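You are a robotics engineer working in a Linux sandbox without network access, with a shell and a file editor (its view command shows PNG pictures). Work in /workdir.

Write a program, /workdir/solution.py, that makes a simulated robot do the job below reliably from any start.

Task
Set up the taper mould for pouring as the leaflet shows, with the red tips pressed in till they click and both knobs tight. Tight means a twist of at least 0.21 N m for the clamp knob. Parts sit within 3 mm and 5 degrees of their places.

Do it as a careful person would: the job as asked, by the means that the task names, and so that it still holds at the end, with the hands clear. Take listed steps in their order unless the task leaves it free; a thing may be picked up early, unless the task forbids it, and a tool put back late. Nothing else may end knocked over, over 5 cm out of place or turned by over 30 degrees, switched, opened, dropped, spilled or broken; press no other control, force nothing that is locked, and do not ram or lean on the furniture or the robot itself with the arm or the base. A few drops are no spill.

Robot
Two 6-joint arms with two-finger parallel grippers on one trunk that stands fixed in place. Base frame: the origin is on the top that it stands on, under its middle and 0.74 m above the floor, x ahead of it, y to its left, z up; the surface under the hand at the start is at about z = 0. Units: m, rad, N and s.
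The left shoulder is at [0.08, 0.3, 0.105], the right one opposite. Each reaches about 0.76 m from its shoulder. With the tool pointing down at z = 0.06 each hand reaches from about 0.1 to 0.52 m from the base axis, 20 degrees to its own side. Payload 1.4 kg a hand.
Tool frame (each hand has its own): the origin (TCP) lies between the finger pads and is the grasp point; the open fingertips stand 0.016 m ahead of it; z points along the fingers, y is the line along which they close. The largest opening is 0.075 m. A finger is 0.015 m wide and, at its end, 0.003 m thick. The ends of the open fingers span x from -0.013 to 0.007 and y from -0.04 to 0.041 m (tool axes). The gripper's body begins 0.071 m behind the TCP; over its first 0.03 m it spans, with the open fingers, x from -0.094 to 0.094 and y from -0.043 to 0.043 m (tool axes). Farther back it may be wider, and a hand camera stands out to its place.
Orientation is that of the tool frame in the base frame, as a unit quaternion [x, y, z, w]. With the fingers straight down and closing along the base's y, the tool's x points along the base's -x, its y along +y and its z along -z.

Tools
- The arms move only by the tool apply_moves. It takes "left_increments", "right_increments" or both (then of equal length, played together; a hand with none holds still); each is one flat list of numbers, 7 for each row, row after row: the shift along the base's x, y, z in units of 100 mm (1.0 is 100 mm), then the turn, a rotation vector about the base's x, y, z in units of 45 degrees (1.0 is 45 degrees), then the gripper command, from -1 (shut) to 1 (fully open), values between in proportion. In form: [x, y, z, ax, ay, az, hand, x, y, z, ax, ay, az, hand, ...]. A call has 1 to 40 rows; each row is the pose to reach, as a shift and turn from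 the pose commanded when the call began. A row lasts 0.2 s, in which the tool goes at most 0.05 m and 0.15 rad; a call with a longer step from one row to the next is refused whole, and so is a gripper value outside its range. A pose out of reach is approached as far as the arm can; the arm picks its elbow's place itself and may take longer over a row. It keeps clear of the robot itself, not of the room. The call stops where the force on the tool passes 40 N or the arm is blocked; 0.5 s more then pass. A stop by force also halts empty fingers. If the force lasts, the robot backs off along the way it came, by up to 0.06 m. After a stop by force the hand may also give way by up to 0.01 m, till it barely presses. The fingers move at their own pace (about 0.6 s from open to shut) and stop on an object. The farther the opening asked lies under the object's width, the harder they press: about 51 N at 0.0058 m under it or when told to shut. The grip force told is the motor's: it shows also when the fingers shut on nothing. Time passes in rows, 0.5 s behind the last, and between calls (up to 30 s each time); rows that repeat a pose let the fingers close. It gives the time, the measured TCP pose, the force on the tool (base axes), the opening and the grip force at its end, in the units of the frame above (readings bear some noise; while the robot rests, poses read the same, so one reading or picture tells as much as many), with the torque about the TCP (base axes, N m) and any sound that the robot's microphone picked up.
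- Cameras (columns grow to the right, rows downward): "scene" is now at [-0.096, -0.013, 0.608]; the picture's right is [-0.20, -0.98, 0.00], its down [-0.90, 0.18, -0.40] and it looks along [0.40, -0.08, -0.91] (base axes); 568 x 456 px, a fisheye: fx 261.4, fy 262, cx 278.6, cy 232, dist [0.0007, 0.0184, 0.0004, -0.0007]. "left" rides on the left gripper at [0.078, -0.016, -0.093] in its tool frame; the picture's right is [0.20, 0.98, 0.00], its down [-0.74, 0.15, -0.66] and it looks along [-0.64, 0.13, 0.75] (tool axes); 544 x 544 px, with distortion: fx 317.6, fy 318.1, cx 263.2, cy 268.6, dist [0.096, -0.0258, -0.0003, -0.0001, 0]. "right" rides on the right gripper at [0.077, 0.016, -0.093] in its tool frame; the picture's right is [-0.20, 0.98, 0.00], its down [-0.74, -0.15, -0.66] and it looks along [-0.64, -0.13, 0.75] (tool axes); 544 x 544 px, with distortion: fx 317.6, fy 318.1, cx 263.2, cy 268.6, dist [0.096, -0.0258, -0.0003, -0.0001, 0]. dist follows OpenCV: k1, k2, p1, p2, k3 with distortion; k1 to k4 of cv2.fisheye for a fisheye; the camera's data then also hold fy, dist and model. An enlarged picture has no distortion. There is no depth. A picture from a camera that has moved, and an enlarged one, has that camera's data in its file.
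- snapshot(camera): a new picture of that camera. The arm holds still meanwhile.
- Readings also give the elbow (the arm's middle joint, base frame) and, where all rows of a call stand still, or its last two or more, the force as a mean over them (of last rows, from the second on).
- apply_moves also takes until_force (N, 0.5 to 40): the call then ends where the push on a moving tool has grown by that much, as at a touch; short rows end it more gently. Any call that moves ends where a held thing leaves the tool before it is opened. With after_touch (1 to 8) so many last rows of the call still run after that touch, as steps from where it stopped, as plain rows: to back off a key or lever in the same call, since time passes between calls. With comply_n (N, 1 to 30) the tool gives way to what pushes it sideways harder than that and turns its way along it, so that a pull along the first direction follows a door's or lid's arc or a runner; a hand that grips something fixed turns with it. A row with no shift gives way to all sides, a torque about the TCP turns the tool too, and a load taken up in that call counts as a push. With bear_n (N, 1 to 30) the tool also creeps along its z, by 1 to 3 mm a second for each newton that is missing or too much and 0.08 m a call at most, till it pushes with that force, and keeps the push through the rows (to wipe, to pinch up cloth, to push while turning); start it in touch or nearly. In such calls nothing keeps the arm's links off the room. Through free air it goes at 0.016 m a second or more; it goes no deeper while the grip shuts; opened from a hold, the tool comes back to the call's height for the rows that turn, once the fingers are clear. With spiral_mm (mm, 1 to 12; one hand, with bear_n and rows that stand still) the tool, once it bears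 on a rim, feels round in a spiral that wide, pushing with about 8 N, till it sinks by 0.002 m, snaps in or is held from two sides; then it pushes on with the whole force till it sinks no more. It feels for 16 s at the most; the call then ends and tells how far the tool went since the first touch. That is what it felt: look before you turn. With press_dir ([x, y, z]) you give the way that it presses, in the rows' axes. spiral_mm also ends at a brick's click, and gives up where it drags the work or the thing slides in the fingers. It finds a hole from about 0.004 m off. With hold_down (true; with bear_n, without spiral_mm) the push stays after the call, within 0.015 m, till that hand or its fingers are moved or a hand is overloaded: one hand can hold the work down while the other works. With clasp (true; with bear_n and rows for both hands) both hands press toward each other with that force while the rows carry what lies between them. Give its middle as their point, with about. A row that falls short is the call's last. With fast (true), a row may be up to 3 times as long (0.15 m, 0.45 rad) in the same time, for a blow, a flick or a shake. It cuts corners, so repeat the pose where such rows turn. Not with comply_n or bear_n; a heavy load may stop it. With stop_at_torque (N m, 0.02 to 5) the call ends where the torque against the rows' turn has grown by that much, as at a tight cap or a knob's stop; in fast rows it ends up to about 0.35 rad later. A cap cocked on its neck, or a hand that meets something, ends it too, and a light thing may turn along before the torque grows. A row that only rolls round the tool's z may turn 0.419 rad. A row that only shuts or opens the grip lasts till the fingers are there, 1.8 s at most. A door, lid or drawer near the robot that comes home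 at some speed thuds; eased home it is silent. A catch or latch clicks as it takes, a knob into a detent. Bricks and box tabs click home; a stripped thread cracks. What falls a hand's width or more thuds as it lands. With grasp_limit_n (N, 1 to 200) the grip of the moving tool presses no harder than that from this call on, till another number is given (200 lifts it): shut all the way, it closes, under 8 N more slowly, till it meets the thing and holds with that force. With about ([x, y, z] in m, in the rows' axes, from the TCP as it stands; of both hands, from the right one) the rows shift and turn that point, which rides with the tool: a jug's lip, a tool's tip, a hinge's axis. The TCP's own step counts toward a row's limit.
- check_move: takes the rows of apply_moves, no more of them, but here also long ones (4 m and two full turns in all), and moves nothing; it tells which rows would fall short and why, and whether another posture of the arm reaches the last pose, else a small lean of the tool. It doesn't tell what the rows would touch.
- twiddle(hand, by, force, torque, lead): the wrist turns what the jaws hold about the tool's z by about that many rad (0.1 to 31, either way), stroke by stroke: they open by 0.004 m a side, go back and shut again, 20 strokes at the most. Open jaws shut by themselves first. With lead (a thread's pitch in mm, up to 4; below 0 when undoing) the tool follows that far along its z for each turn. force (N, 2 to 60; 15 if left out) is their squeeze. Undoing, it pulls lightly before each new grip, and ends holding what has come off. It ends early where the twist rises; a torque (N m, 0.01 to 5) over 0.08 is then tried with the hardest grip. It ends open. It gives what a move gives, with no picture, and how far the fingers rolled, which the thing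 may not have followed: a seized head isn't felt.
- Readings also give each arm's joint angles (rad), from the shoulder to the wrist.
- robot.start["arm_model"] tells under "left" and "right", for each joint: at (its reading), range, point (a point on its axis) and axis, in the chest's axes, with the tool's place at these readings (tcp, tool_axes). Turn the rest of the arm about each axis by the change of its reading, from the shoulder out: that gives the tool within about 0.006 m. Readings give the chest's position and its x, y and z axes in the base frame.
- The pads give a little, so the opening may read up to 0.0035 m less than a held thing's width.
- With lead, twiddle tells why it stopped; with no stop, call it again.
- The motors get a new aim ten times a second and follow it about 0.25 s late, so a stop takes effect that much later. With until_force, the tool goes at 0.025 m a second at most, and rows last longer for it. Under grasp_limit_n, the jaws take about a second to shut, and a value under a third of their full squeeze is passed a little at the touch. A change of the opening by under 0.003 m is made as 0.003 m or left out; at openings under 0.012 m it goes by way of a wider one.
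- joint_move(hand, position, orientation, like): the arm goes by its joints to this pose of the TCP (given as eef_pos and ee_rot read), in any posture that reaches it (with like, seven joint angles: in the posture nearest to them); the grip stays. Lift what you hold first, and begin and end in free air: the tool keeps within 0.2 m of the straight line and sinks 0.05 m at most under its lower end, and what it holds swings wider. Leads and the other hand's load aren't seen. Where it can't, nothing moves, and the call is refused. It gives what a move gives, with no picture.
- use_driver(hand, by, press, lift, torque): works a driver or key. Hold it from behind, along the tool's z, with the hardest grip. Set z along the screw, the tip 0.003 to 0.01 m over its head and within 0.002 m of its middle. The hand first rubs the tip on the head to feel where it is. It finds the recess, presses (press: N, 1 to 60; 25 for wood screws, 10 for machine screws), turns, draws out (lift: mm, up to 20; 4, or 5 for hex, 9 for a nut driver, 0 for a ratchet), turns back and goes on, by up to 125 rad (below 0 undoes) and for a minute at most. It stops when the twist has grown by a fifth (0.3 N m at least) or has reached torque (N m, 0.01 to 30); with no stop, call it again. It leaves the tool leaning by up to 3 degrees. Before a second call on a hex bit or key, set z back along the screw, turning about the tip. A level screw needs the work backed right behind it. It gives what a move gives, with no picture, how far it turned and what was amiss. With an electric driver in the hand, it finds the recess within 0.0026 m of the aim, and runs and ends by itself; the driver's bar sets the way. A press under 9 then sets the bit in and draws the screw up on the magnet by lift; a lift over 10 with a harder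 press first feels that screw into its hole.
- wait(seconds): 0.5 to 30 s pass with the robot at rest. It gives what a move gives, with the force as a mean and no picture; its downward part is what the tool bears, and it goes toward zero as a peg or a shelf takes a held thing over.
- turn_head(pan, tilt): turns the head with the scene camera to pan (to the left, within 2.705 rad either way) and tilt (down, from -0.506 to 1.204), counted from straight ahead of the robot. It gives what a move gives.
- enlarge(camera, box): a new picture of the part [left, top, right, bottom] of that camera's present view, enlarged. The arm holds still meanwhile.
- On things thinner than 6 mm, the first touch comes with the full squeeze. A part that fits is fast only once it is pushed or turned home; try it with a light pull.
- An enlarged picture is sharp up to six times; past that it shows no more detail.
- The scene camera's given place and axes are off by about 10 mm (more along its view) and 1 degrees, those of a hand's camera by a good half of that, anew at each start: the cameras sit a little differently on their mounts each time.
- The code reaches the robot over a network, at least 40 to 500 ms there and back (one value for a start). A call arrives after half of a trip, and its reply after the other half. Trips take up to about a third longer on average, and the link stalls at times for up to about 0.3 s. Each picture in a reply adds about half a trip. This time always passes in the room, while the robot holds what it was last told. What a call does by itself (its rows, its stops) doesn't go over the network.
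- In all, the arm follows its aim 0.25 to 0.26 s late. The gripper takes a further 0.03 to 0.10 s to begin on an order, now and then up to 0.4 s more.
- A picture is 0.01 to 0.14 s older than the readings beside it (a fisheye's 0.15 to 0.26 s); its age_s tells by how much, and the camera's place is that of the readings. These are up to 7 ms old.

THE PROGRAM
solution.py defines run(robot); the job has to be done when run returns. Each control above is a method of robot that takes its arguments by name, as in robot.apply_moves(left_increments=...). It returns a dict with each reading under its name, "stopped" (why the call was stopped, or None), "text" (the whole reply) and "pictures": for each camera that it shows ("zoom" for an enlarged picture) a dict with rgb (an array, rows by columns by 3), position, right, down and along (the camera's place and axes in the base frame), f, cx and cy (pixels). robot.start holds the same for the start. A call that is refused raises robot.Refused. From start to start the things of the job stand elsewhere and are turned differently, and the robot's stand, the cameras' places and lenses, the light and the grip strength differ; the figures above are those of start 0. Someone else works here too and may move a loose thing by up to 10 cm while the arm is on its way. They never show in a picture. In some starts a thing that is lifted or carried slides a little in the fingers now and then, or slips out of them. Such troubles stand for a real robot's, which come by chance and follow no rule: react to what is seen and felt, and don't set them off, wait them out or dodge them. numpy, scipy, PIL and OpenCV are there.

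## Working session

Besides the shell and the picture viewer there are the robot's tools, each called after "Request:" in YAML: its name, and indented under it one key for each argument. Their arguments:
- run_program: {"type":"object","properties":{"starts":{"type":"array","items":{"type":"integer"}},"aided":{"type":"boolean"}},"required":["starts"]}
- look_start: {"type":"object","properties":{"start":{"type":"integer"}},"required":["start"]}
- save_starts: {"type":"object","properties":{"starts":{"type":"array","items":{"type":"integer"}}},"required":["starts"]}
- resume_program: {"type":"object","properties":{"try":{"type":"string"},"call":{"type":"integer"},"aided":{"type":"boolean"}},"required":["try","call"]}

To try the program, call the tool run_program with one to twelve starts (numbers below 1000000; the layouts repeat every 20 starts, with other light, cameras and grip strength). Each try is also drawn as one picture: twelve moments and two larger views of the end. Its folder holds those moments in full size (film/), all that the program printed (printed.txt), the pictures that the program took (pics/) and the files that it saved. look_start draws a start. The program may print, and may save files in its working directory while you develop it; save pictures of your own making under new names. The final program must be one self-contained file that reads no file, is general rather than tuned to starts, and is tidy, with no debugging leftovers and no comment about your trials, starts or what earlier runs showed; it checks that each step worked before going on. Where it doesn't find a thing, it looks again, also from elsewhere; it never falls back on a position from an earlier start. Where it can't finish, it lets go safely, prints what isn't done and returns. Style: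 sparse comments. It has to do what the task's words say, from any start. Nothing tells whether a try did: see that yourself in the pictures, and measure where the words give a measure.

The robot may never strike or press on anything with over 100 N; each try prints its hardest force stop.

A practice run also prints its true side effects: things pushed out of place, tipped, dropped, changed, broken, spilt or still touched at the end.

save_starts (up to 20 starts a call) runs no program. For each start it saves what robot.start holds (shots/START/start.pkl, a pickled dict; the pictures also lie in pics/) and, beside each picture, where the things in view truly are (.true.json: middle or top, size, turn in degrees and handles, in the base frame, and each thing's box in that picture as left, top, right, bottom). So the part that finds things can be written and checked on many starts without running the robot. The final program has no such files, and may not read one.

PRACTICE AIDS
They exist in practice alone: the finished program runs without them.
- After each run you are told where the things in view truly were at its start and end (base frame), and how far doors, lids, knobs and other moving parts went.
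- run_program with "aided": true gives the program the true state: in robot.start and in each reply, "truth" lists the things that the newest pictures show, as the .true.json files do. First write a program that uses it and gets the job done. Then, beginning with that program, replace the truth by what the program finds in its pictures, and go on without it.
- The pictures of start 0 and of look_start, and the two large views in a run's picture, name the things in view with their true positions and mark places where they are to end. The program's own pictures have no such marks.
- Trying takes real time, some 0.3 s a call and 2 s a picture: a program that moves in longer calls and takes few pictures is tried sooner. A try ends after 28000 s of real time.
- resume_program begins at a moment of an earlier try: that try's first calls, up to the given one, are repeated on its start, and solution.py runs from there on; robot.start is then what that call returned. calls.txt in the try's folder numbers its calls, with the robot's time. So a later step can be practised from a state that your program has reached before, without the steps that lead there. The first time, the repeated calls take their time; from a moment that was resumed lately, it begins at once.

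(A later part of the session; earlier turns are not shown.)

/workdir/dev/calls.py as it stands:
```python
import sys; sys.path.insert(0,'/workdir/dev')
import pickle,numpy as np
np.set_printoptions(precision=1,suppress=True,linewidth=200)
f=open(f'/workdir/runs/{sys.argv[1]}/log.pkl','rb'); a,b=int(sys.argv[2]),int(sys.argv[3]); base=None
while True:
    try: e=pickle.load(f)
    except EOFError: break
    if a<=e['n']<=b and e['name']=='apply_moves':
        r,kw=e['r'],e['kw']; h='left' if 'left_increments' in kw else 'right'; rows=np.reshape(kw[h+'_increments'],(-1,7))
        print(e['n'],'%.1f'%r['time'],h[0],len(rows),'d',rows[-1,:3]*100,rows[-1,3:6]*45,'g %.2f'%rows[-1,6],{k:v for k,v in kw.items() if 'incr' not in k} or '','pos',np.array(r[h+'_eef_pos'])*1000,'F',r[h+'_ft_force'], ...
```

```bash
cd /workdir; grep -v "see#" runs/027_start20/notes.txt | cut -c1-200 | sed -n 25,140p; python3 dev/calls.py 027_start20 60 178
```

```text
[25 10s]     pin [ 244.  -461.9   85. ] yaw 92.0 tilt 0.1 sd [3.7 4.6 0.2] true [ 259. -455.   85.] -87.0 1
[25 10s]     pin [ 242.4 -416.9   84.9] yaw 92.0 tilt 0.1 sd [3.7 4.4 0.2] true [ 256. -410.   85.] -87.0 1
[25 10s] travel left tries 1 cost 29 rows 25 hit 0.0
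[28 36s] travel left tries 0 cost 9 rows 8 hit 0.0
[31 40s] travel left tries 0 cost 11 rows 10 hit 0.0
[34 44s] travel left tries 0 cost 7 rows 7 hit 0.0
[37 48s] travel left tries 0 cost 5 rows 5 hit 0.0
[40 51s] travel left tries 0 cost 2 rows 2 hit 0.0
[43 53s] calibrated left [ 0.55 -1.03  0.46  0.74 -2.2   0.8 ] [ 71.68 -14.21 -82.8 ]
[43 53s]     base [ 237.4 -209.9   69.1] yaw -91.1 tilt 0.1 sd [1.8 3.  0.1] true [ 249. -202.   68.] -90.0 0
[43 53s] travel left tries 0 cost 25 rows 24 hit 0.0
[44 61s] travel right tries 0 cost 22 rows 22 hit 0.0
[47 67s] travel right tries 0 cost 35 rows 35 hit 0.0
[50 76s] travel right tries 0 cost 24 rows 23 hit 0.0
[53 83s] travel right tries 0 cost 4 rows 4 hit 0.0
[56 86s] travel right tries 0 cost 14 rows 11 hit 0.0
[59 91s] travel right tries 0 cost 35 rows 34 hit 0.0
[62 100s] calibrated right [-0.   -0.78  0.34 -1.9  -0.62 -0.76] [  82.12   18.45 -101.6 ]
[62 100s]     base [ 254.1 -201.9   69.1] yaw -89.9 tilt 0.1 sd [1.  0.8 0.1] true [ 249. -202.   68.] -90.0 0
[62 100s] ==== PLAN tip left cost 5.2 lean 46 -0.08
[62 100s] travel right tries 0 cost 24 rows 24 hit 0.0
[63 108s] travel left tries 1 cost 30 rows 19 hit 0.0
[65 113s]     tip [304.  340.7  12. ] yaw 0.0 tilt 0.0 sd [0.8 0.9 0.1] true [309. 338.  12.] 142.0 0
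[67 116s] again [ 1.69 -0.08  0.45]
[69 119s] at grip [ 0.69  0.37 -0.04]
[70 122s] shut 26.4 24.3
[72 123s] in hand [ 3.24  0.22 -2.59] [0.18 0.87 0.07] gap 26.4 true [0.309, 0.338, 0.025] [0.013, 0.037] 0
[72 123s] travel left tries 0 cost 24 rows 19 hit 0.0
[77 132s] hover [-2.  -3.4 11.2] [-0.4  1.1 -0.1] F [-0.6, 0.8, 0.5] Mz -0.05 gap 29.7  true [0.241, -0.12, 0.032] [0.02, 0.045] 1
[78 135s]   lower 0 [-0.5 -1.1  7.1] [-0.1  0.  -0. ] F [-1.7, -0.3, 3.8] Mz 0.03 gap 29.7  true [0.244, -0.12, 0.028] [0.016, 0.04] 0
[79 137s]   lower 5 [ 2.1 -1.7 10. ] [ 0.  -0.5 -0.4] F [-2.5, -1.3, 9.9] Mz 0.01 gap 29.7  true [0.245, -0.12, 0.028] [0.016, 0.04] 0
[80 139s]   lower 11 [ 4.8 -2.8 14.2] [-0.2 -1.4 -0.7] F [-0.8, 0.7, 13.5] Mz 0.01 gap 29.7  true [0.245, -0.12, 0.028] [0.016, 0.04] 0
[81 141s]   lower 17 [ 6.5 -2.5 17.3] [-0.4 -1.4 -0.4] F [0.2, 0.6, 18.3] Mz -0.01 gap 29.5  true [0.245, -0.12, 0.028] [0.015, 0.04] 2
[82 143s]   lower 22 [ 7.8 -2.7 18.7] [-0.5 -1.7 -0.4] F [1.1, -3.5, 22.2] Mz -0.04 gap 29.7  true [0.246, -0.12, 0.027] [0.014, 0.041] 6
[83 145s]   lower 26 [ 9.2 -1.7 13.9] [-0.7 -1.7 -0.2] F [1.3, -4.6, 25.8] Mz 0.03 gap 29.7  true [0.248, -0.121, 0.027] [0.011, 0.043] 14
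[84 148s]   lower 25 [ 9.2 -2.3 13.2] [-0.7 -1.9 -0.3] F [0.4, -3.2, 27.9] Mz 0.03 gap 29.7  true [0.248, -0.12, 0.027] [0.011, 0.043] 14
[85 150s]   lower 30 [11.  -2.9 16.1] [-0.6 -2.4 -0.4] F [1.9, -1.8, 31.4] Mz 0.02 gap 29.7  true [0.248, -0.12, 0.027] [0.011, 0.043] 14
[87 160s] felt [ 2.6 -0.3  3.7] [-0.4 -0.4  0.3] F [0.0, -2.8, 3.4] Mz -0.01 gap 29.7  true [0.247, -0.121, 0.027] [0.011, 0.043] 14
[88 162s]   lower 0 [2.2 0.5 2.1] [-0.1 -0.7  0.2] F [0.0, 0.7, 1.6] Mz -0.03 gap 29.7  true [0.248, -0.121, 0.027] [0.011, 0.043] 13
[89 164s]   lower 4 [4.1 0.3 4.8] [ 0.  -1.1  0. ] F [-0.5, -1.1, 6.0] Mz 0.02 gap 29.7  true [0.248, -0.121, 0.027] [0.011, 0.043] 13
[90 165s]   lower 8 [ 6.6 -0.7  8.2] [-0.  -1.8 -0.2] F [0.8, 0.5, 10.7] Mz -0.01 gap 29.7  true [0.248, -0.121, 0.027] [0.011, 0.043] 13
[91 167s]   lower 13 [ 7.3  0.2 10.8] [ 0.1 -1.7 -0.2] F [0.4, 0.0, 12.6] Mz 0.0 gap 29.7  true [0.248, -0.121, 0.027] [0.011, 0.043] 13
[92 169s]   lower 18 [ 9.6 -0.6 14.4] [ 0.2 -2.1 -0.3] F [0.4, 0.6, 17.9] Mz -0.06 gap 29.7  true [0.248, -0.121, 0.027] [0.011, 0.042] 13
[93 172s]   lower 23 [ 9.6 -0.4 15.1] [ 0.1 -2.1 -0.2] F [-0.7, -0.9, 23.7] Mz -0.12 gap 29.7  true [0.248, -0.121, 0.027] [0.011, 0.043] 14
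[94 174s]   lower 27 [10.7 -0.9 14.5] [ 0.1 -2.2 -0.3] F [0.4, -3.1, 27.0] Mz -0.19 gap 29.7  true [0.248, -0.121, 0.027] [0.011, 0.043] 14
[95 176s]   lower 29 [11.7 -1.3 15.9] [ 0.1 -2.5 -0.3] F [1.7, -4.3, 28.5] Mz -0.11 gap 29.7  true [0.248, -0.121, 0.027] [0.011, 0.043] 13
[96 179s]   lower 33 [13.1 -1.7 18.4] [ 0.  -3.1 -0.3] F [0.9, -3.9, 31.0] Mz -0.03 gap 29.7  true [0.248, -0.121, 0.027] [0.011, 0.043] 13
[100 181s] down [5.6 0.7 7.1] [ 0.3 -1.1 -0. ] F [0.1, -0.7, -0.6] Mz -0.02 gap 29.7  true [0.248, -0.125, 0.032] [0.016, 0.048] 13
[104 186s] hover [-3.  -2.2 23.3] [-7.2  5.   0.3] F [0.0, 0.6, 1.1] Mz 0.0 gap 29.7  true [0.246, -0.121, 0.044] [0.027, 0.06] 14
[105 189s]   lower 0 [-0.4  1.5 12.4] [-0.6  0.2  0.3] F [0.1, -2.8, -0.2] Mz 0.06 gap 29.7  true [0.249, -0.12, 0.032] [0.018, 0.046] 6
[106 192s]   lower 0 [1.7 2.3 7. ] [ 0.8 -0.8  0.3] F [-1.0, 0.6, 4.5] Mz 0.0 gap 29.7  true [0.25, -0.122, 0.026] [0.013, 0.04] 4
[107 195s]   lower 7 [ 5.3  1.5 11.8] [ 0.6 -1.7  0.1] F [-0.2, 0.7, 10.8] Mz -0.05 gap 29.7  true [0.25, -0.122, 0.026] [0.013, 0.039] 4
[108 197s]   lower 16 [ 8.1  1.  17.6] [ 0.7 -2.  -0.1] F [-0.4, -0.4, 17.6] Mz 0.03 gap 29.7  true [0.25, -0.122, 0.026] [0.013, 0.039] 4
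[109 199s]   lower 23 [ 9.3  0.8 20.6] [ 0.7 -1.8 -0.3] F [0.6, -1.7, 21.3] Mz -0.05 gap 29.7  true [0.25, -0.122, 0.026] [0.012, 0.039] 5
[110 201s]   lower 28 [11.3 -0.6 20.7] [ 0.4 -2.2 -0.5] F [3.8, -7.0, 25.3] Mz -0.12 gap 29.7  true [0.25, -0.122, 0.026] [0.012, 0.039] 5
[111 204s] STOPPED left stopped in row 8 (left hand): the arm was blocked (hand on something outside); the commanded pose is now the measured one
[111 204s]   lower 31 [18.5  5.7 37.1] [ 2.1 -5.6  0.9] F [-0.2, -0.7, 3.0] Mz 0.07 gap 29.7 ['stops so far: 1', 'stopped in row 8 (left hand): the arm was blocked (hand on something outside); the com
[113 216s] felt [ 3.3 -0.2  8.2] [-0.8  0.2 -0.4] F [-0.4, -3.3, 5.6] Mz 0.01 gap 29.7 ['stops so far: 1'] true [0.25, -0.122, 0.026] [0.012, 0.04] 6
[114 218s]   lower 0 [2.  1.6 6.6] [ 0.4 -0.3 -0.1] F [-1.3, -0.3, 7.2] Mz 0.04 gap 29.7 ['stops so far: 1'] true [0.25, -0.122, 0.026] [0.013, 0.039] 4
[115 220s]   lower 7 [ 5.5  0.8 11.3] [ 0.4 -1.1 -0.3] F [-0.9, 2.4, 11.7] Mz 0.01 gap 29.7 ['stops so far: 1'] true [0.25, -0.122, 0.026] [0.013, 0.039] 4
[116 222s]   lower 13 [ 7.3  0.4 15.2] [ 0.6 -0.7 -0.7] F [-1.8, 0.1, 19.7] Mz 0.11 gap 29.7 ['stops so far: 1'] true [0.25, -0.122, 0.026] [0.012, 0.039] 5
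[117 224s]   lower 18 [ 7.9  0.3 16.7] [ 0.5 -0.9 -0.9] F [0.2, -0.6, 20.3] Mz 0.08 gap 29.7 ['stops so far: 1'] true [0.25, -0.122, 0.026] [0.012, 0.039] 5
[118 226s]   lower 22 [ 8.8 -0.8 16. ] [ 0.1 -0.7 -1.1] F [0.7, -1.5, 24.3] Mz 0.03 gap 29.7 ['stops so far: 1'] true [0.25, -0.122, 0.026] [0.012, 0.039] 5
[119 228s]   lower 25 [ 9.7 -1.2 16.8] [ 0.1 -0.9 -1.2] F [-0.7, -0.1, 27.5] Mz 0.01 gap 29.7 ['stops so far: 1'] true [0.25, -0.122, 0.026] [0.012, 0.039] 5
[120 231s]   lower 28 [11.2 -1.8 19.3] [ 0.1 -1.2 -1.2] F [-0.3, 0.6, 30.8] Mz -0.11 gap 29.7 ['stops so far: 1'] true [0.25, -0.122, 0.026] [0.012, 0.039] 5
[121 232s] STOPPED left stopped in row 3 (left hand): the arm was blocked (hand on something outside); the commanded pose is now the measured one
[121 232s]   lower 32 [20.3  5.1 39.8] [ 2.5 -5.3  0.6] F [-1.5, 0.6, 4.3] Mz 0.06 gap 29.7 ['stops so far: 2', 'stopped in row 3 (left hand): the arm was blocked (hand on something outside); the comm
[125 235s] down [4.2 0.8 9.3] [-0.   1.2 -0.7] F [0.7, -1.6, -0.8] Mz 0.02 gap 29.7 ['stops so far: 2'] true [0.25, -0.125, 0.03] [0.016, 0.043] 5
[129 239s] hover [-2.7 -3.4  7.4] [-1.9  1.8 -1.1] F [0.5, -1.8, 3.2] Mz -0.06 gap 29.7 ['stops so far: 2'] true [0.245, -0.119, 0.028] [0.014, 0.042] 7
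[130 243s]   lower 0 [-2.2 -2.   6.8] [-0.2  1.1 -1. ] F [-1.2, 0.4, 6.3] Mz 0.01 gap 29.7 ['stops so far: 2'] true [0.245, -0.12, 0.028] [0.014, 0.041] 5
[131 245s]   lower 7 [ 1.2 -3.2 10.9] [-0.3  0.7 -1.6] F [-1.1, 1.3, 14.4] Mz -0.01 gap 29.7 ['stops so far: 2'] true [0.245, -0.12, 0.027] [0.014, 0.041] 5
[132 247s]   lower 13 [ 3.9 -3.6 13.4] [-0.3  0.8 -1.8] F [-0.2, 1.5, 20.8] Mz -0.02 gap 29.7 ['stops so far: 2'] true [0.246, -0.121, 0.027] [0.013, 0.041] 9
[133 249s]   lower 17 [ 3.7 -3.3 11.2] [-0.4  0.9 -1.6] F [-1.2, 3.0, 21.8] Mz -0.09 gap 29.7 ['stops so far: 2'] true [0.247, -0.121, 0.027] [0.012, 0.041] 10
[134 251s]   lower 18 [ 4.3 -3.3 10.3] [-0.5  0.5 -1.6] F [-2.4, 2.7, 24.5] Mz 0.05 gap 29.7 ['stops so far: 2'] true [0.247, -0.121, 0.026] [0.012, 0.041] 10
[135 253s]   lower 21 [ 5.3 -3.5 11.8] [-0.5  0.3 -1.7] F [-2.9, 1.4, 28.5] Mz -0.05 gap 29.7 ['stops so far: 2'] true [0.247, -0.121, 0.026] [0.012, 0.041] 10
[136 255s]   lower 25 [ 7.1 -4.3 14.5] [-0.7  0.1 -1.7] F [-3.5, 3.7, 32.2] Mz -0.17 gap 29.7 ['stops so far: 2'] true [0.247, -0.121, 0.026] [0.012, 0.041] 10
[137 256s] STOPPED left stopped in row 3 (left hand): the arm was blocked (hand on something outside); the commanded pose is now the measured one
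[137 256s]   lower 29 [18.   1.7 34.3] [ 1.  -4.  -0.1] F [0.4, 0.5, 0.6] Mz 0.06 gap 29.7 ['stops so far: 3', 'stopped in row 3 (left hand): the arm was blocked (hand on something outside); the comma
[139 267s] felt [ 1.  -2.3  7.5] [-1.   0.4 -1. ] F [0.5, -2.8, 4.9] Mz 0.07 gap 29.7 ['stops so far: 3'] true [0.246, -0.121, 0.027] [0.012, 0.042] 9
[140 269s]   lower 0 [ 0.5 -1.3  5.7] [-0.5  0.3 -0.8] F [-0.6, 0.4, 5.9] Mz -0.01 gap 29.7 ['stops so far: 3'] true [0.247, -0.122, 0.027] [0.012, 0.042] 9
[141 271s]   lower 6 [ 3.3 -2.5  9.6] [-0.5 -0.2 -1.1] F [-0.5, 0.2, 11.8] Mz 0.0 gap 29.7 ['stops so far: 3'] true [0.247, -0.122, 0.027] [0.012, 0.042] 9
[142 272s]   lower 12 [ 5.3 -3.  13.2] [-0.5 -0.6 -1.2] F [-0.7, 2.4, 17.4] Mz -0.02 gap 29.7 ['stops so far: 3'] true [0.247, -0.122, 0.027] [0.012, 0.042] 9
[143 274s]   lower 17 [ 5.  -3.2 12.2] [-0.2  0.1 -1.5] F [-0.7, 1.7, 22.2] Mz -0.01 gap 29.7 ['stops so far: 3'] true [0.247, -0.122, 0.027] [0.012, 0.042] 9
[144 276s]   lower 19 [ 5.6 -3.8 11.8] [-0.2  0.3 -1.5] F [-3.6, 4.0, 26.0] Mz -0.1 gap 29.7 ['stops so far: 3'] true [0.247, -0.122, 0.027] [0.012, 0.042] 9
[145 278s]   lower 22 [ 6.6 -4.3 13.3] [-0.2 -0.2 -1.5] F [-2.4, 0.2, 26.3] Mz 0.09 gap 29.7 ['stops so far: 3'] true [0.247, -0.122, 0.027] [0.012, 0.042] 9
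[146 281s]   lower 26 [ 8.1 -5.  15.5] [-0.3 -0.5 -1.6] F [-2.2, 1.4, 30.4] Mz -0.11 gap 29.7 ['stops so far: 3'] true [0.247, -0.122, 0.027] [0.012, 0.042] 9
[147 282s] STOPPED left stopped in row 3 (left hand): the arm was blocked (hand on something outside); the commanded pose is now the measured one
[147 282s]   lower 30 [18.8  1.4 35.5] [ 1.6 -4.8  0.1] F [0.2, -0.7, 3.3] Mz 0.06 gap 29.7 ['stops so far: 4', 'stopped in row 3 (left hand): the arm was blocked (hand on something outside); the comm
[151 285s] down [ 4.2 -0.3 13.8] [-0.3  0.5 -1. ] F [0.6, -0.9, -0.9] Mz 0.04 gap 29.7 ['stops so far: 4'] true [0.249, -0.125, 0.034] [0.019, 0.049] 9
[155 288s] hover [-4.  -6.   8.4] [-2.2  2.2 -1.6] F [-0.1, -1.4, 2.6] Mz -0.02 gap 29.7 ['stops so far: 4'] true [0.242, -0.119, 0.028] [0.013, 0.043] 11
[156 292s]   lower 0 [-1.7 -3.5  7.4] [-0.7  0.8 -1.3] F [-0.8, -0.2, 7.2] Mz -0.02 gap 29.7 ['stops so far: 4'] true [0.243, -0.121, 0.028] [0.013, 0.043] 9
[157 294s]   lower 7 [ 2.2 -5.4 11.7] [-0.9  0.1 -1.9] F [-0.9, 2.9, 13.6] Mz -0.01 gap 29.7 ['stops so far: 4'] true [0.244, -0.121, 0.028] [0.013, 0.042] 9
[158 296s]   lower 13 [ 4.4 -5.4 14.3] [-0.9  0.3 -1.6] F [-1.0, 2.5, 18.6] Mz -0.02 gap 29.7 ['stops so far: 4'] true [0.245, -0.122, 0.027] [0.012, 0.043] 12
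[159 298s]   lower 17 [ 3.8 -5.7 11.8] [-1.   0.9 -1.8] F [-3.1, 1.3, 24.0] Mz -0.04 gap 29.7 ['stops so far: 4'] true [0.245, -0.122, 0.027] [0.011, 0.043] 12
[160 300s]   lower 18 [ 4.2 -5.8 12. ] [-1.   0.7 -1.7] F [-3.6, 2.9, 26.3] Mz -0.08 gap 29.7 ['stops so far: 4'] true [0.245, -0.122, 0.027] [0.011, 0.043] 12
[161 302s]   lower 21 [ 5.4 -6.2 14.2] [-1.   0.5 -2. ] F [-4.0, 3.3, 31.0] Mz -0.06 gap 29.7 ['stops so far: 4'] true [0.245, -0.122, 0.027] [0.011, 0.043] 12
[162 304s] STOPPED left stopped in row 4 (left hand): the arm was blocked (hand on something outside); the commanded pose is now the measured one
[162 304s]   lower 26 [13.7 -1.1 30.7] [ 0.6 -2.9 -0.6] F [0.0, 1.9, 2.6] Mz 0.0 gap 29.7 ['stops so far: 5', 'stopped in row 4 (left hand): the arm was blocked (hand on something outside); the comman
[164 315s] felt [ 2.6 -3.4  9. ] [-1.3  0.5 -0.8] F [-0.5, -1.8, 4.6] Mz 0.03 gap 29.7 ['stops so far: 5'] true [0.245, -0.124, 0.028] [0.012, 0.044] 12
[165 317s]   lower 0 [ 2.  -1.1  6.9] [-0.5 -0.1 -0.4] F [-1.6, -0.1, 7.8] Mz -0.01 gap 29.7 ['stops so far: 5'] true [0.247, -0.123, 0.027] [0.011, 0.043] 11
[166 319s]   lower 6 [ 5.2 -2.7 10.9] [-0.8 -0.9 -0.7] F [-0.8, 2.5, 12.4] Mz 0.02 gap 29.7 ['stops so far: 5'] true [0.247, -0.123, 0.027] [0.011, 0.043] 11
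[167 321s]   lower 12 [ 7.  -3.1 14.4] [-0.7 -1.1 -0.8] F [-1.1, 0.7, 19.6] Mz 0.01 gap 29.7 ['stops so far: 5'] true [0.247, -0.123, 0.027] [0.011, 0.043] 11
[168 323s]   lower 17 [ 6.8 -3.8 14.2] [-0.6 -0.6 -0.9] F [-0.8, 3.1, 22.9] Mz -0.01 gap 29.7 ['stops so far: 5'] true [0.247, -0.123, 0.027] [0.011, 0.043] 11
[169 325s]   lower 20 [ 7.7 -4.1 15.3] [-0.6 -0.5 -1. ] F [-0.7, -1.2, 24.5] Mz -0.04 gap 29.7 ['stops so far: 5'] true [0.247, -0.123, 0.027] [0.011, 0.043] 11
[170 327s]   lower 23 [ 8.7 -4.9 15.5] [-0.7 -0.7 -1.2] F [-1.1, -1.7, 26.7] Mz -0.02 gap 29.7 ['stops so far: 5'] true [0.247, -0.123, 0.027] [0.011, 0.043] 11
[171 330s]   lower 26 [ 9.8 -5.7 17.3] [-0.9 -0.9 -1.3] F [-3.2, -0.7, 30.7] Mz -0.06 gap 29.7 ['stops so far: 5'] true [0.247, -0.123, 0.027] [0.011, 0.043] 11
[172 331s] STOPPED left stopped in row 3 (left hand): the arm was blocked (hand on something outside); the commanded pose is now the measured one
[172 331s]   lower 30 [20.3  0.  37.2] [ 1.1 -5.4  0.3] F [0.0, 1.2, 4.4] Mz 0.02 gap 29.7 ['stops so far: 6', 'stopped in row 3 (left hand): the arm was blocked (hand on something outside); the comma
[176 334s] down [ 6.2 -1.4 15.1] [-0.8  0.  -0.7] F [-0.5, -2.5, -1.3] Mz 0.05 gap 29.7 ['stops so far: 6'] true [0.249, -0.128, 0.035] [0.019, 0.051] 11
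[177 338s] !!!! TROUBLE there is no place for the tip
[177 338s] travel left tries 0 cost 32 rows 24 hit 0.0
[191 345s] !!!! TROUBLE there is no place for the tip
[204 345s] !!!! TROUBLE there is no place for the tip
[217 345s] !!!! TROUBLE there is no place for the tip
[230 345s] !!!! TROUBLE there is no place for the tip
[243 345s] !!!! STOPPED too many troubles
60 100.0 r 35 d [69.4 -1.  96.3] [-25.1 -53.8 138.7] g 1.00  pos [ 268.3 -285.1  197.4] F [0.0, -0.3, 1.5] M [-0.01, 0.01, 0.04] gap 75.0 0.0 
63 107.8 r 26 d [ 35.2 -16.5 362.1] [-148.4  -59.6   51.8] g 1.00  pos [ 306.3 -301.3  550.9] F [-0.5, -1.3, -2.1] M [0.01, 0.03, 0.03] gap 75.0 0.0 
64 113.4 l 22 d [  -1.1   -1.6 -504.1] [-35.3  57.1  49.3] g 0.25  pos [303.5 309.4  58.1] F [2.4, -1.9, 0.6] M [0.08, -0.01, 0.04] gap 47.1 0.1 
66 116.4 l 8 d [  3.3  27.2 -33.8] [0.4 2.5 0. ] g 0.25  pos [308.  334.6  26.5] F [-0.5, -0.3, 0.3] M [0.02, 0.01, 0.04] gap 47.1 0.0 
68 119.2 l 7 d [0.3 0.7 1. ] [-0.2 -0.2  0.1] g 0.25  pos [307.7 335.3  27.6] F [-0.1, -1.1, 1.1] M [0.06, 0.02, 0.01] gap 47.1 0.1 
70 121.9 l 2 d [0. 0. 0.] [0. 0. 0.] g -1.00 {'grasp_limit_n': 28} pos [308.3 334.8  26.6] F [-0.5, 0.3, 1.0] M [-0.07, 0.01, -0.05] gap 26.4 24.3 
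71 123.3 l 3 d [ 4.6 -1.3 19.9] [-0.3 -1.3 -0.2] g -1.00  pos [308.4 335.3  39.6] F [-0.6, 0.4, -1.8] M [0.02, -0.04, -0.03] gap 26.4 24.7 
73 129.7 l 21 d [ -71.4 -462.9   17.8] [ -0.8   0.1 -70.2] g -1.00  pos [ 239.5 -127.9   55.1] F [1.4, 1.0, 0.0] M [-0.06, 0.01, -0.01] gap 29.3 28.0 
74 131.6 l 5 d [  1.8   0.4 -11.5] [0.4 0.3 0.7] g -1.00  pos [ 239.5 -128.9   54.3] F [-0.6, 0.8, 0.5] M [0.0, -0.02, -0.05] gap 29.7 29.1 
78 135.2 l 6 d [ 5.3  1.3 -9.9] [-0.4 -1.2  0.2] g -1.00  pos [ 242.6 -128.7   50.1] F [-1.7, -0.3, 3.8] M [0.1, 0.05, 0.03] gap 29.7 29.2 
79 137.3 l 6 d [ -9.9  14.3 -25.5] [ 4.6  3.4 -0.9] g -1.00  pos [ 241.6 -129.    48.6] F [-2.5, -1.3, 9.9] M [0.11, 0.08, 0.01] gap 29.7 28.9 
80 139.1 l 5 d [-14.3  23.3 -26.5] [ 6.3  4.7 -0.4] g -1.00  pos [ 239.8 -128.2   46.7] F [-0.8, 0.7, 13.5] M [0.16, 0.02, 0.01] gap 29.7 29.0 
81 141.1 l 6 d [-11.7  15.4 -17.1] [ 4.6  4.  -0.5] g -1.00  pos [ 239.6 -127.9   45. ] F [0.2, 0.6, 18.3] M [0.15, 0.03, -0.01] gap 29.5 28.8 
82 143.2 l 6 d [-12.8  24.6 -19.5] [ 5.6  3.9 -0.1] g -1.00  pos [ 238.9 -126.5   41.5] F [1.1, -3.5, 22.2] M [0.27, 0.03, -0.04] gap 29.7 28.6 
83 145.4 l 7 d [ -9.2  16.  -11.7] [3.7 2.8 0.1] g -1.00  pos [ 239.5 -125.9   33.3] F [1.3, -4.6, 25.8] M [0.34, -0.12, 0.03] gap 29.7 29.1 
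84 147.8 l 8 d [-0.5 -1.2 -5.6] [-0.6 -0.4 -0.3] g -1.00  pos [ 238.4 -126.2   32.9] F [0.4, -3.2, 27.9] M [0.32, -0.02, 0.03] gap 29.7 29.2 
85 150.0 l 7 d [-11.8  19.  -11.1] [4.4 3.3 0.1] g -1.00  pos [ 237.1 -126.2   32. ] F [1.9, -1.8, 31.4] M [0.35, -0.07, 0.02] gap 29.7 29.2 
86 152.2 l 7 d [  68.4 -123.8  138.7] [-31.9 -21.8   2.1] g -1.00  pos [ 245.2 -133.    47.7] F [0.6, 1.7, -1.4] M [0.02, -0.02, 0.01] gap 29.7 29.2 
87 160.5 l 37 d [ -4.4  17.3 -24.7] [ 4.4  1.8 -0.1] g -1.00  pos [ 243.4 -130.3   45.1] F [0.0, -2.8, 3.4] M [0.0, -0.03, -0.01] gap 29.7 29.0 
88 162.0 l 3 d [ 3.6 -5.8 -0.4] [-1.  -1.8  0.3] g -1.00  pos [ 244.2 -130.6   45.1] F [0.0, 0.7, 1.6] M [0.04, 0.05, -0.03] gap 29.7 29.6 
89 163.6 l 4 d [ -8.1  10.2 -18.8] [ 3.5  2.5 -0.8] g -1.00  pos [ 243.4 -130.7   44.2] F [-0.5, -1.1, 6.0] M [0.13, 0.03, 0.02] gap 29.7 29.2 
90 165.2 l 4 d [-11.5  17.8 -22.2] [ 5.1  3.9 -0.7] g -1.00  pos [ 241.6 -130.7   42.7] F [0.8, 0.5, 10.7] M [0.13, -0.04, -0.01] gap 29.7 29.3 
91 167.3 l 6 d [-10.1  12.3 -16.6] [ 3.7  3.7 -0.2] g -1.00  pos [ 242.  -129.4   41.1] F [0.4, 0.0, 12.6] M [0.17, -0.14, 0.0] gap 29.7 28.9 
92 169.3 l 6 d [-11.3  18.9 -18.1] [ 4.7  3.4 -0.4] g -1.00  pos [ 240.4 -129.5   40.2] F [0.4, 0.6, 17.9] M [0.1, -0.18, -0.06] gap 29.7 28.8 
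93 171.6 l 7 d [-12.1  23.3 -17.2] [5.4 4.  0. ] g -1.00  pos [ 239.8 -127.2   36. ] F [-0.7, -0.9, 23.7] M [-0.15, -0.22, -0.12] gap 29.7 29.3 
94 173.8 l 7 d [ -8.   16.3 -10.1] [3.4 2.5 0.2] g -1.00  pos [ 239.2 -126.5   32.4] F [0.4, -3.1, 27.0] M [0.04, -0.27, -0.19] gap 29.7 29.1 
95 176.2 l 8 d [-5.2  9.2 -4. ] [1.7 1.7 0.2] g -1.00  pos [ 238.8 -126.3   32. ] F [1.7, -4.3, 28.5] M [0.11, -0.29, -0.11] gap 29.7 29.5 
96 178.8 l 8 d [-8.6 15.  -6.4] [3.2 2.7 0.4] g -1.00  pos [ 238.1 -126.    31.3] F [0.9, -3.9, 31.0] M [0.37, -0.4, -0.03] gap 29.7 29.3 
97 181.4 l 9 d [  77.3 -135.6  141.3] [-34.1 -25.6   1.9] g -1.00  pos [ 245.2 -134.2   51.3] F [0.1, -0.7, -0.6] M [0.02, 0.03, -0.02] gap 29.7 29.3 
101 185.7 l 8 d [-3.4 11.3 -9.5] [3.3 1.6 0.3] g -1.00  pos [ 243.9 -129.8   62. ] F [0.0, 0.6, 1.1] M [0.04, -0.03, 0.0] gap 29.7 28.8 
105 189.3 l 6 d [ 0.5 -1.3  2.2] [-3.4 -9.1  0.1] g -1.00  pos [ 244.1 -129.3   51.3] F [0.1, -2.8, -0.2] M [0.05, 0.04, 0.06] gap 29.7 29.4 
106 192.2 l 10 d [ -0.7   1.8 -26.5] [ 1.5  0.3 -0.1] g -1.00  pos [ 244.7 -130.5   44.5] F [-1.0, 0.6, 4.5] M [0.09, 0.04, 0.0] gap 29.7 29.3 
107 194.7 l 8 d [-15.5  21.  -39. ] [ 6.7  5.7 -1.7] g -1.00  pos [ 243.4 -130.8   42.3] F [-0.2, 0.7, 10.8] M [0.16, -0.02, -0.05] gap 29.7 29.1 
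108 196.9 l 7 d [-19.2  31.4 -32.7] [ 9.3  6.9 -1.5] g -1.00  pos [ 242.  -130.    39.8] F [-0.4, -0.4, 17.6] M [0.13, -0.22, 0.03] gap 29.7 29.2 
109 199.2 l 7 d [-15.3  27.9 -20.1] [ 6.6  5.2 -0.4] g -1.00  pos [ 241.2 -128.3   36.7] F [0.6, -1.7, 21.3] M [0.2, -0.37, -0.05] gap 29.7 29.2 
110 201.4 l 7 d [-12.7  26.8 -13.2] [ 5.4  3.9 -0. ] g -1.00  pos [ 239.6 -127.6   32.4] F [3.8, -7.0, 25.3] M [0.37, -0.4, -0.12] gap 29.7 29.5 
111 204.3 l 8 d [-6.9 14.  -8.6] [3.  2.3 0.2] g -1.00  pos [ 246.4 -131.    44.6] F [-0.2, -0.7, 3.0] M [0.01, -0.03, 0.07] gap 29.7 28.8 stopped in row 8 (left hand): the arm was blocked (hand on something outside); the commanded pose is now the measured one
112 207.2 l 10 d [  7.4 -12.5  33.6] [-5.5 -2.2  1.1] g -1.00  pos [ 245.9 -131.6   46. ] F [0.9, 0.4, -2.1] M [0.03, -0.07, 0.02] gap 29.7 29.1 
113 215.8 l 38 d [-13.8  20.9 -43.7] [ 6.9  5.5 -1.8] g -1.00  pos [ 243.9 -131.8   43.8] F [-0.4, -3.3, 5.6] M [0.14, -0.05, 0.01] gap 29.7 29.2 
114 217.8 l 6 d [ 2.9 -6.3 -3.3] [-1.6 -1.8  0.8] g -1.00  pos [ 244.4 -131.1   43.8] F [-1.3, -0.3, 7.2] M [0.14, -0.03, 0.04] gap 29.7 30.1 
115 219.7 l 5 d [-14.9  22.  -33.8] [ 7.4  5.4 -2. ] g -1.00  pos [ 243.1 -131.3   41.9] F [-0.9, 2.4, 11.7] M [0.1, -0.15, 0.01] gap 29.7 29.3 
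116 221.7 l 6 d [-13.4  23.2 -26.8] [ 6.6  4.7 -1.1] g -1.00  pos [ 241.9 -130.3   39.9] F [-1.8, 0.1, 19.7] M [0.14, -0.18, 0.11] gap 29.7 29.4 
117 223.7 l 6 d [-12.   19.1 -13.1] [ 4.4  4.  -0.7] g -1.00  pos [ 241.  -128.7   37.1] F [0.2, -0.6, 20.3] M [-0.03, -0.31, 0.08] gap 29.7 29.3 
118 226.0 l 7 d [ -9.1  16.6 -14.4] [ 4.   3.  -0.3] g -1.00  pos [ 239.7 -128.4   33.1] F [0.7, -1.5, 24.3] M [0.12, -0.33, 0.03] gap 29.7 29.1 
119 228.3 l 7 d [-4.4 11.9 -9.2] [ 2.7  1.3 -0.1] g -1.00  pos [ 239.3 -128.2   31.6] F [-0.7, -0.1, 27.5] M [0.03, -0.29, 0.01] gap 29.7 29.5 
120 230.7 l 8 d [ -8.2  15.6 -10.7] [3.5 2.6 0. ] g -1.00  pos [ 238.5 -128.1   30.8] F [-0.3, 0.6, 30.8] M [-0.18, -0.28, -0.11] gap 29.7 29.1 
121 232.0 l 8 d [-11.5  21.8 -11.1] [4.8 3.6 0.2] g -1.00  pos [ 246.  -132.2   45.1] F [-1.5, 0.6, 4.3] M [-0.05, -0.03, 0.06] gap 29.7 29.8 stopped in row 3 (left hand): the arm was blocked (hand on something outside); the commanded pose is now the measured one
122 235.1 l 11 d [  7.6 -13.1  35.6] [-5.7 -2.3  1.1] g -1.00  pos [ 245.7 -134.1   49.1] F [0.7, -1.6, -0.8] M [0.01, 0.0, 0.02] gap 29.7 29.3 
126 239.2 l 8 d [-10.3  16.3 -29.1] [ 4.5  3.6 -0.6] g -1.00  pos [ 239.9 -129.1   46.3] F [0.5, -1.8, 3.2] M [0.05, 0.04, -0.06] gap 29.7 28.8 
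130 242.8 l 6 d [  0.   0. -19.] [ 0. -0. -0.] g -1.00  pos [ 240.7 -128.8   45.3] F [-1.2, 0.4, 6.3] M [0.13, 0.02, 0.01] gap 29.7 29.3 
131 244.8 l 6 d [-12.6  21.4 -33.5] [ 7.1  5.  -1.7] g -1.00  pos [ 239.6 -129.2   43.3] F [-1.1, 1.3, 14.4] M [0.26, 0.02, -0.01] gap 29.7 29.1 
132 246.6 l 5 d [-11.   20.7 -25.4] [ 5.9  4.3 -0.9] g -1.00  pos [ 239.5 -129.3   40.7] F [-0.2, 1.5, 20.8] M [0.3, 0.07, -0.02] gap 29.7 29.4 
133 248.7 l 6 d [ -9.7  18.3 -18.9] [ 4.7  3.5 -0.5] g -1.00  pos [ 238.9 -127.1   34.3] F [-1.2, 3.0, 21.8] M [-0.09, 0.0, -0.09] gap 29.7 29.6 
134 250.8 l 6 d [-2.9  4.1 -3.8] [ 0.7  0.9 -0.1] g -1.00  pos [ 238.9 -127.    32.6] F [-2.4, 2.7, 24.5] M [0.05, -0.11, 0.05] gap 29.7 29.5 
135 252.8 l 6 d [ -6.4  11.1 -11.9] [ 2.6  2.  -0.3] g -1.00  pos [ 238.3 -127.    32. ] F [-2.9, 1.4, 28.5] M [-0.1, -0.11, -0.05] gap 29.7 29.2 
136 254.9 l 6 d [ -9.8  18.1 -13.7] [ 4.2  3.1 -0.2] g -1.00  pos [ 237.3 -127.2   31. ] F [-3.5, 3.7, 32.2] M [-0.35, -0.13, -0.17] gap 29.7 29.5 
137 256.3 l 7 d [-11.7  21.5  -8.4] [4.6 3.7 0. ] g -1.00  pos [ 244.3 -133.1   45.1] F [0.4, 0.5, 0.6] M [-0.09, -0.06, 0.06] gap 29.7 29.5 stopped in row 3 (left hand): the arm was blocked (hand on something outside); the commanded pose is now the measured one
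138 258.7 l 8 d [  6.7 -11.6  31.5] [-5.  -1.9  0.9] g -1.00  pos [ 244.6 -132.9   49.9] F [0.4, -0.4, -1.4] M [0.01, -0.04, 0.01] gap 29.7 29.8 
139 266.9 l 37 d [-10.7  22.1 -38.5] [ 5.7  4.  -0.7] g -1.00  pos [ 241.5 -130.3   44.1] F [0.5, -2.8, 4.9] M [0.09, -0.03, 0.07] gap 29.7 29.5 
140 269.0 l 6 d [ 2.8 -6.2 -6.2] [-1.6 -1.8  0.8] g -1.00  pos [ 242.  -130.8   43.7] F [-0.6, 0.4, 5.9] M [0.18, -0.03, -0.01] gap 29.7 29.3 
141 270.6 l 4 d [-11.9  18.4 -30.2] [ 6.3  4.4 -1.6] g -1.00  pos [ 240.5 -130.8   41.9] F [-0.5, 0.2, 11.8] M [0.24, -0.06, 0.0] gap 29.7 29.4 
142 272.4 l 5 d [-12.1  22.5 -25.6] [ 6.5  4.3 -1.1] g -1.00  pos [ 239.4 -130.    40.2] F [-0.7, 2.4, 17.4] M [0.09, -0.02, -0.02] gap 29.7 29.4 
143 274.4 l 6 d [-11.6  21.2 -21.4] [ 5.5  4.1 -0.7] g -1.00  pos [ 238.4 -128.    34.7] F [-0.7, 1.7, 22.2] M [0.02, 0.0, -0.01] gap 29.7 29.7 
144 276.5 l 6 d [ -4.9  11.3 -11.5] [ 2.6  1.9 -0.1] g -1.00  pos [ 237.9 -127.6   32.2] F [-3.6, 4.0, 26.0] M [-0.27, -0.04, -0.1] gap 29.7 29.1 
145 278.5 l 6 d [-3.7  6.4 -3.2] [0.9 1.7 0.1] g -1.00  pos [ 237.7 -127.5   32. ] F [-2.4, 0.2, 26.3] M [0.13, -0.17, 0.09] gap 29.7 28.4 
146 280.8 l 7 d [ -9.7  19.1 -12.3] [ 4.4  3.1 -0.1] g -1.00  pos [ 236.9 -127.3   31.1] F [-2.2, 1.4, 30.4] M [-0.14, -0.2, -0.11] gap 29.7 28.9 
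147 282.2 l 7 d [-10.8  20.1 -12. ] [4.5 3.4 0.1] g -1.00  pos [ 243.5 -133.5   45.1] F [0.2, -0.7, 3.3] M [-0.11, -0.05, 0.06] gap 29.7 30.0 stopped in row 3 (left hand): the arm was blocked (hand on something outside); the commanded pose is now the measured one
148 285.0 l 10 d [  6.8 -11.8  32.2] [-5.2 -1.9  0.9] g -1.00  pos [ 244.4 -134.4   52.5] F [0.6, -0.9, -0.9] M [0.0, -0.01, 0.04] gap 29.7 29.7 
152 288.4 l 5 d [ -7.3  15.9 -26.7] [ 4.4  2.6 -0.1] g -1.00  pos [ 236.9 -128.5   45.6] F [-0.1, -1.4, 2.6] M [0.09, 0.02, -0.02] gap 29.7 29.3 
156 292.1 l 7 d [ -0.    0.6 -19.2] [ 0.1 -0.1  0. ] g -1.00  pos [ 239.2 -129.5   44.3] F [-0.8, -0.2, 7.2] M [0.14, 0.03, -0.02] gap 29.7 29.3 
157 294.2 l 6 d [-12.6  21.7 -33.9] [ 7.2  5.  -1.7] g -1.00  pos [ 237.6 -130.2   42.2] F [-0.9, 2.9, 13.6] M [0.1, 0.1, -0.01] gap 29.7 29.2 
158 296.4 l 7 d [-10.5  20.6 -23.5] [ 6.2  4.4 -0.9] g -1.00  pos [ 237.8 -129.8   39.7] F [-1.0, 2.5, 18.6] M [0.05, 0.08, -0.02] gap 29.7 29.6 
159 298.4 l 6 d [-10.3  19.5 -21.4] [ 4.6  3.5 -0.6] g -1.00  pos [ 236.8 -127.4   33.1] F [-3.1, 1.3, 24.0] M [-0.14, -0.05, -0.04] gap 29.7 29.2 
160 300.5 l 6 d [-2.6  5.  -7. ] [ 1.1  0.8 -0.1] g -1.00  pos [ 236.6 -127.4   32.5] F [-3.6, 2.9, 26.3] M [-0.16, -0.01, -0.08] gap 29.7 29.0 
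161 302.5 l 6 d [ -7.1  13.1 -12. ] [ 3.1  2.3 -0.2] g -1.00  pos [ 236.  -127.2   31.9] F [-4.0, 3.3, 31.0] M [-0.28, 0.04, -0.06] gap 29.7 28.6 
162 304.0 l 7 d [-10.5  19.6 -14. ] [ 4.5  3.4 -0.1] g -1.00  pos [ 241.3 -131.2   43.9] F [0.0, 1.9, 2.6] M [-0.08, 0.0, 0.0] gap 29.7 29.0 stopped in row 4 (left hand): the arm was blocked (hand on something outside); the commanded pose is now the measured one
163 306.5 l 8 d [  5.8 -10.7  27.3] [-4.4 -1.5  0.8] g -1.00  pos [ 242.1 -133.3   46.9] F [-0.1, 2.5, -0.2] M [-0.02, -0.03, 0.03] gap 29.7 28.8 
164 314.7 l 37 d [ -7.   19.4 -36.1] [ 4.8  3.2 -0.2] g -1.00  pos [ 240.8 -132.2   44.4] F [-0.5, -1.8, 4.6] M [-0.04, -0.03, 0.03] gap 29.7 29.1 
165 316.7 l 6 d [ 2.8 -6.1 -3.8] [-1.6 -1.8  0.9] g -1.00  pos [ 242.3 -131.7   43.4] F [-1.6, -0.1, 7.8] M [0.04, 0.11, -0.01] gap 29.7 29.2 
166 318.6 l 5 d [-12.1  19.  -30.9] [ 6.5  4.5 -1.7] g -1.00  pos [ 240.8 -132.1   41.6] F [-0.8, 2.5, 12.4] M [-0.01, 0.07, 0.02] gap 29.7 29.2 
167 320.6 l 6 d [-12.2  23.  -26. ] [ 6.6  4.3 -1.1] g -1.00  pos [ 239.7 -131.3   39.9] F [-1.1, 0.7, 19.6] M [0.01, 0.04, 0.01] gap 29.7 28.9 
168 322.9 l 7 d [-11.7  20.9 -21.1] [ 5.5  4.  -0.7] g -1.00  pos [ 238.3 -129.3   35. ] F [-0.8, 3.1, 22.9] M [-0.1, 0.03, -0.01] gap 29.7 28.6 
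169 325.1 l 7 d [-5.   9.2 -5.7] [ 1.8  1.9 -0.1] g -1.00  pos [ 238.  -129.2   34.5] F [-0.7, -1.2, 24.5] M [0.0, -0.05, -0.04] gap 29.7 29.0 
170 327.3 l 7 d [ -7.2  15.1 -11. ] [ 3.3  2.7 -0. ] g -1.00  pos [ 237.5 -128.7   31.8] F [-1.1, -1.7, 26.7] M [0.12, -0.17, -0.02] gap 29.7 29.5 
171 329.8 l 8 d [ -6.5  14.  -10.5] [3.1 2.3 0.1] g -1.00  pos [ 236.9 -128.4   30.7] F [-3.2, -0.7, 30.7] M [-0.09, -0.17, -0.06] gap 29.7 29.2 
172 331.2 l 8 d [-10.1  19.  -11.3] [4.2 3.2 0.1] g -1.00  pos [ 243.2 -134.6   45.2] F [0.0, 1.2, 4.4] M [-0.13, -0.02, 0.02] gap 29.7 28.9 stopped in row 3 (left hand): the arm was blocked (hand on something outside); the commanded pose is now the measured one
173 334.0 l 10 d [  6.4 -12.2  32.2] [-5.2 -1.8  0.9] g -1.00  pos [ 243.9 -136.4   52.8] F [-0.5, -2.5, -1.3] M [0.04, -0.02, 0.05] gap 29.7 29.0 
177 337.8 l 6 d [ -6.8  17.6 -28. ] [ 5.1  2.3 -0.2] g -1.00  pos [ 238.1 -129.3   44.9] F [-0.1, 0.9, 2.5] M [0.03, -0.02, 0.0] gap 29.7 28.9 
178 344.6 l 26 d [ 60.7 430.7 513.2] [ -2.5 -55.6  11.5] g -1.00  pos [296.6 307.8 546.3] F [0.4, -1.8, 1.9] M [-0.01, 0.05, 0.05] gap 29.7 29.7 
```

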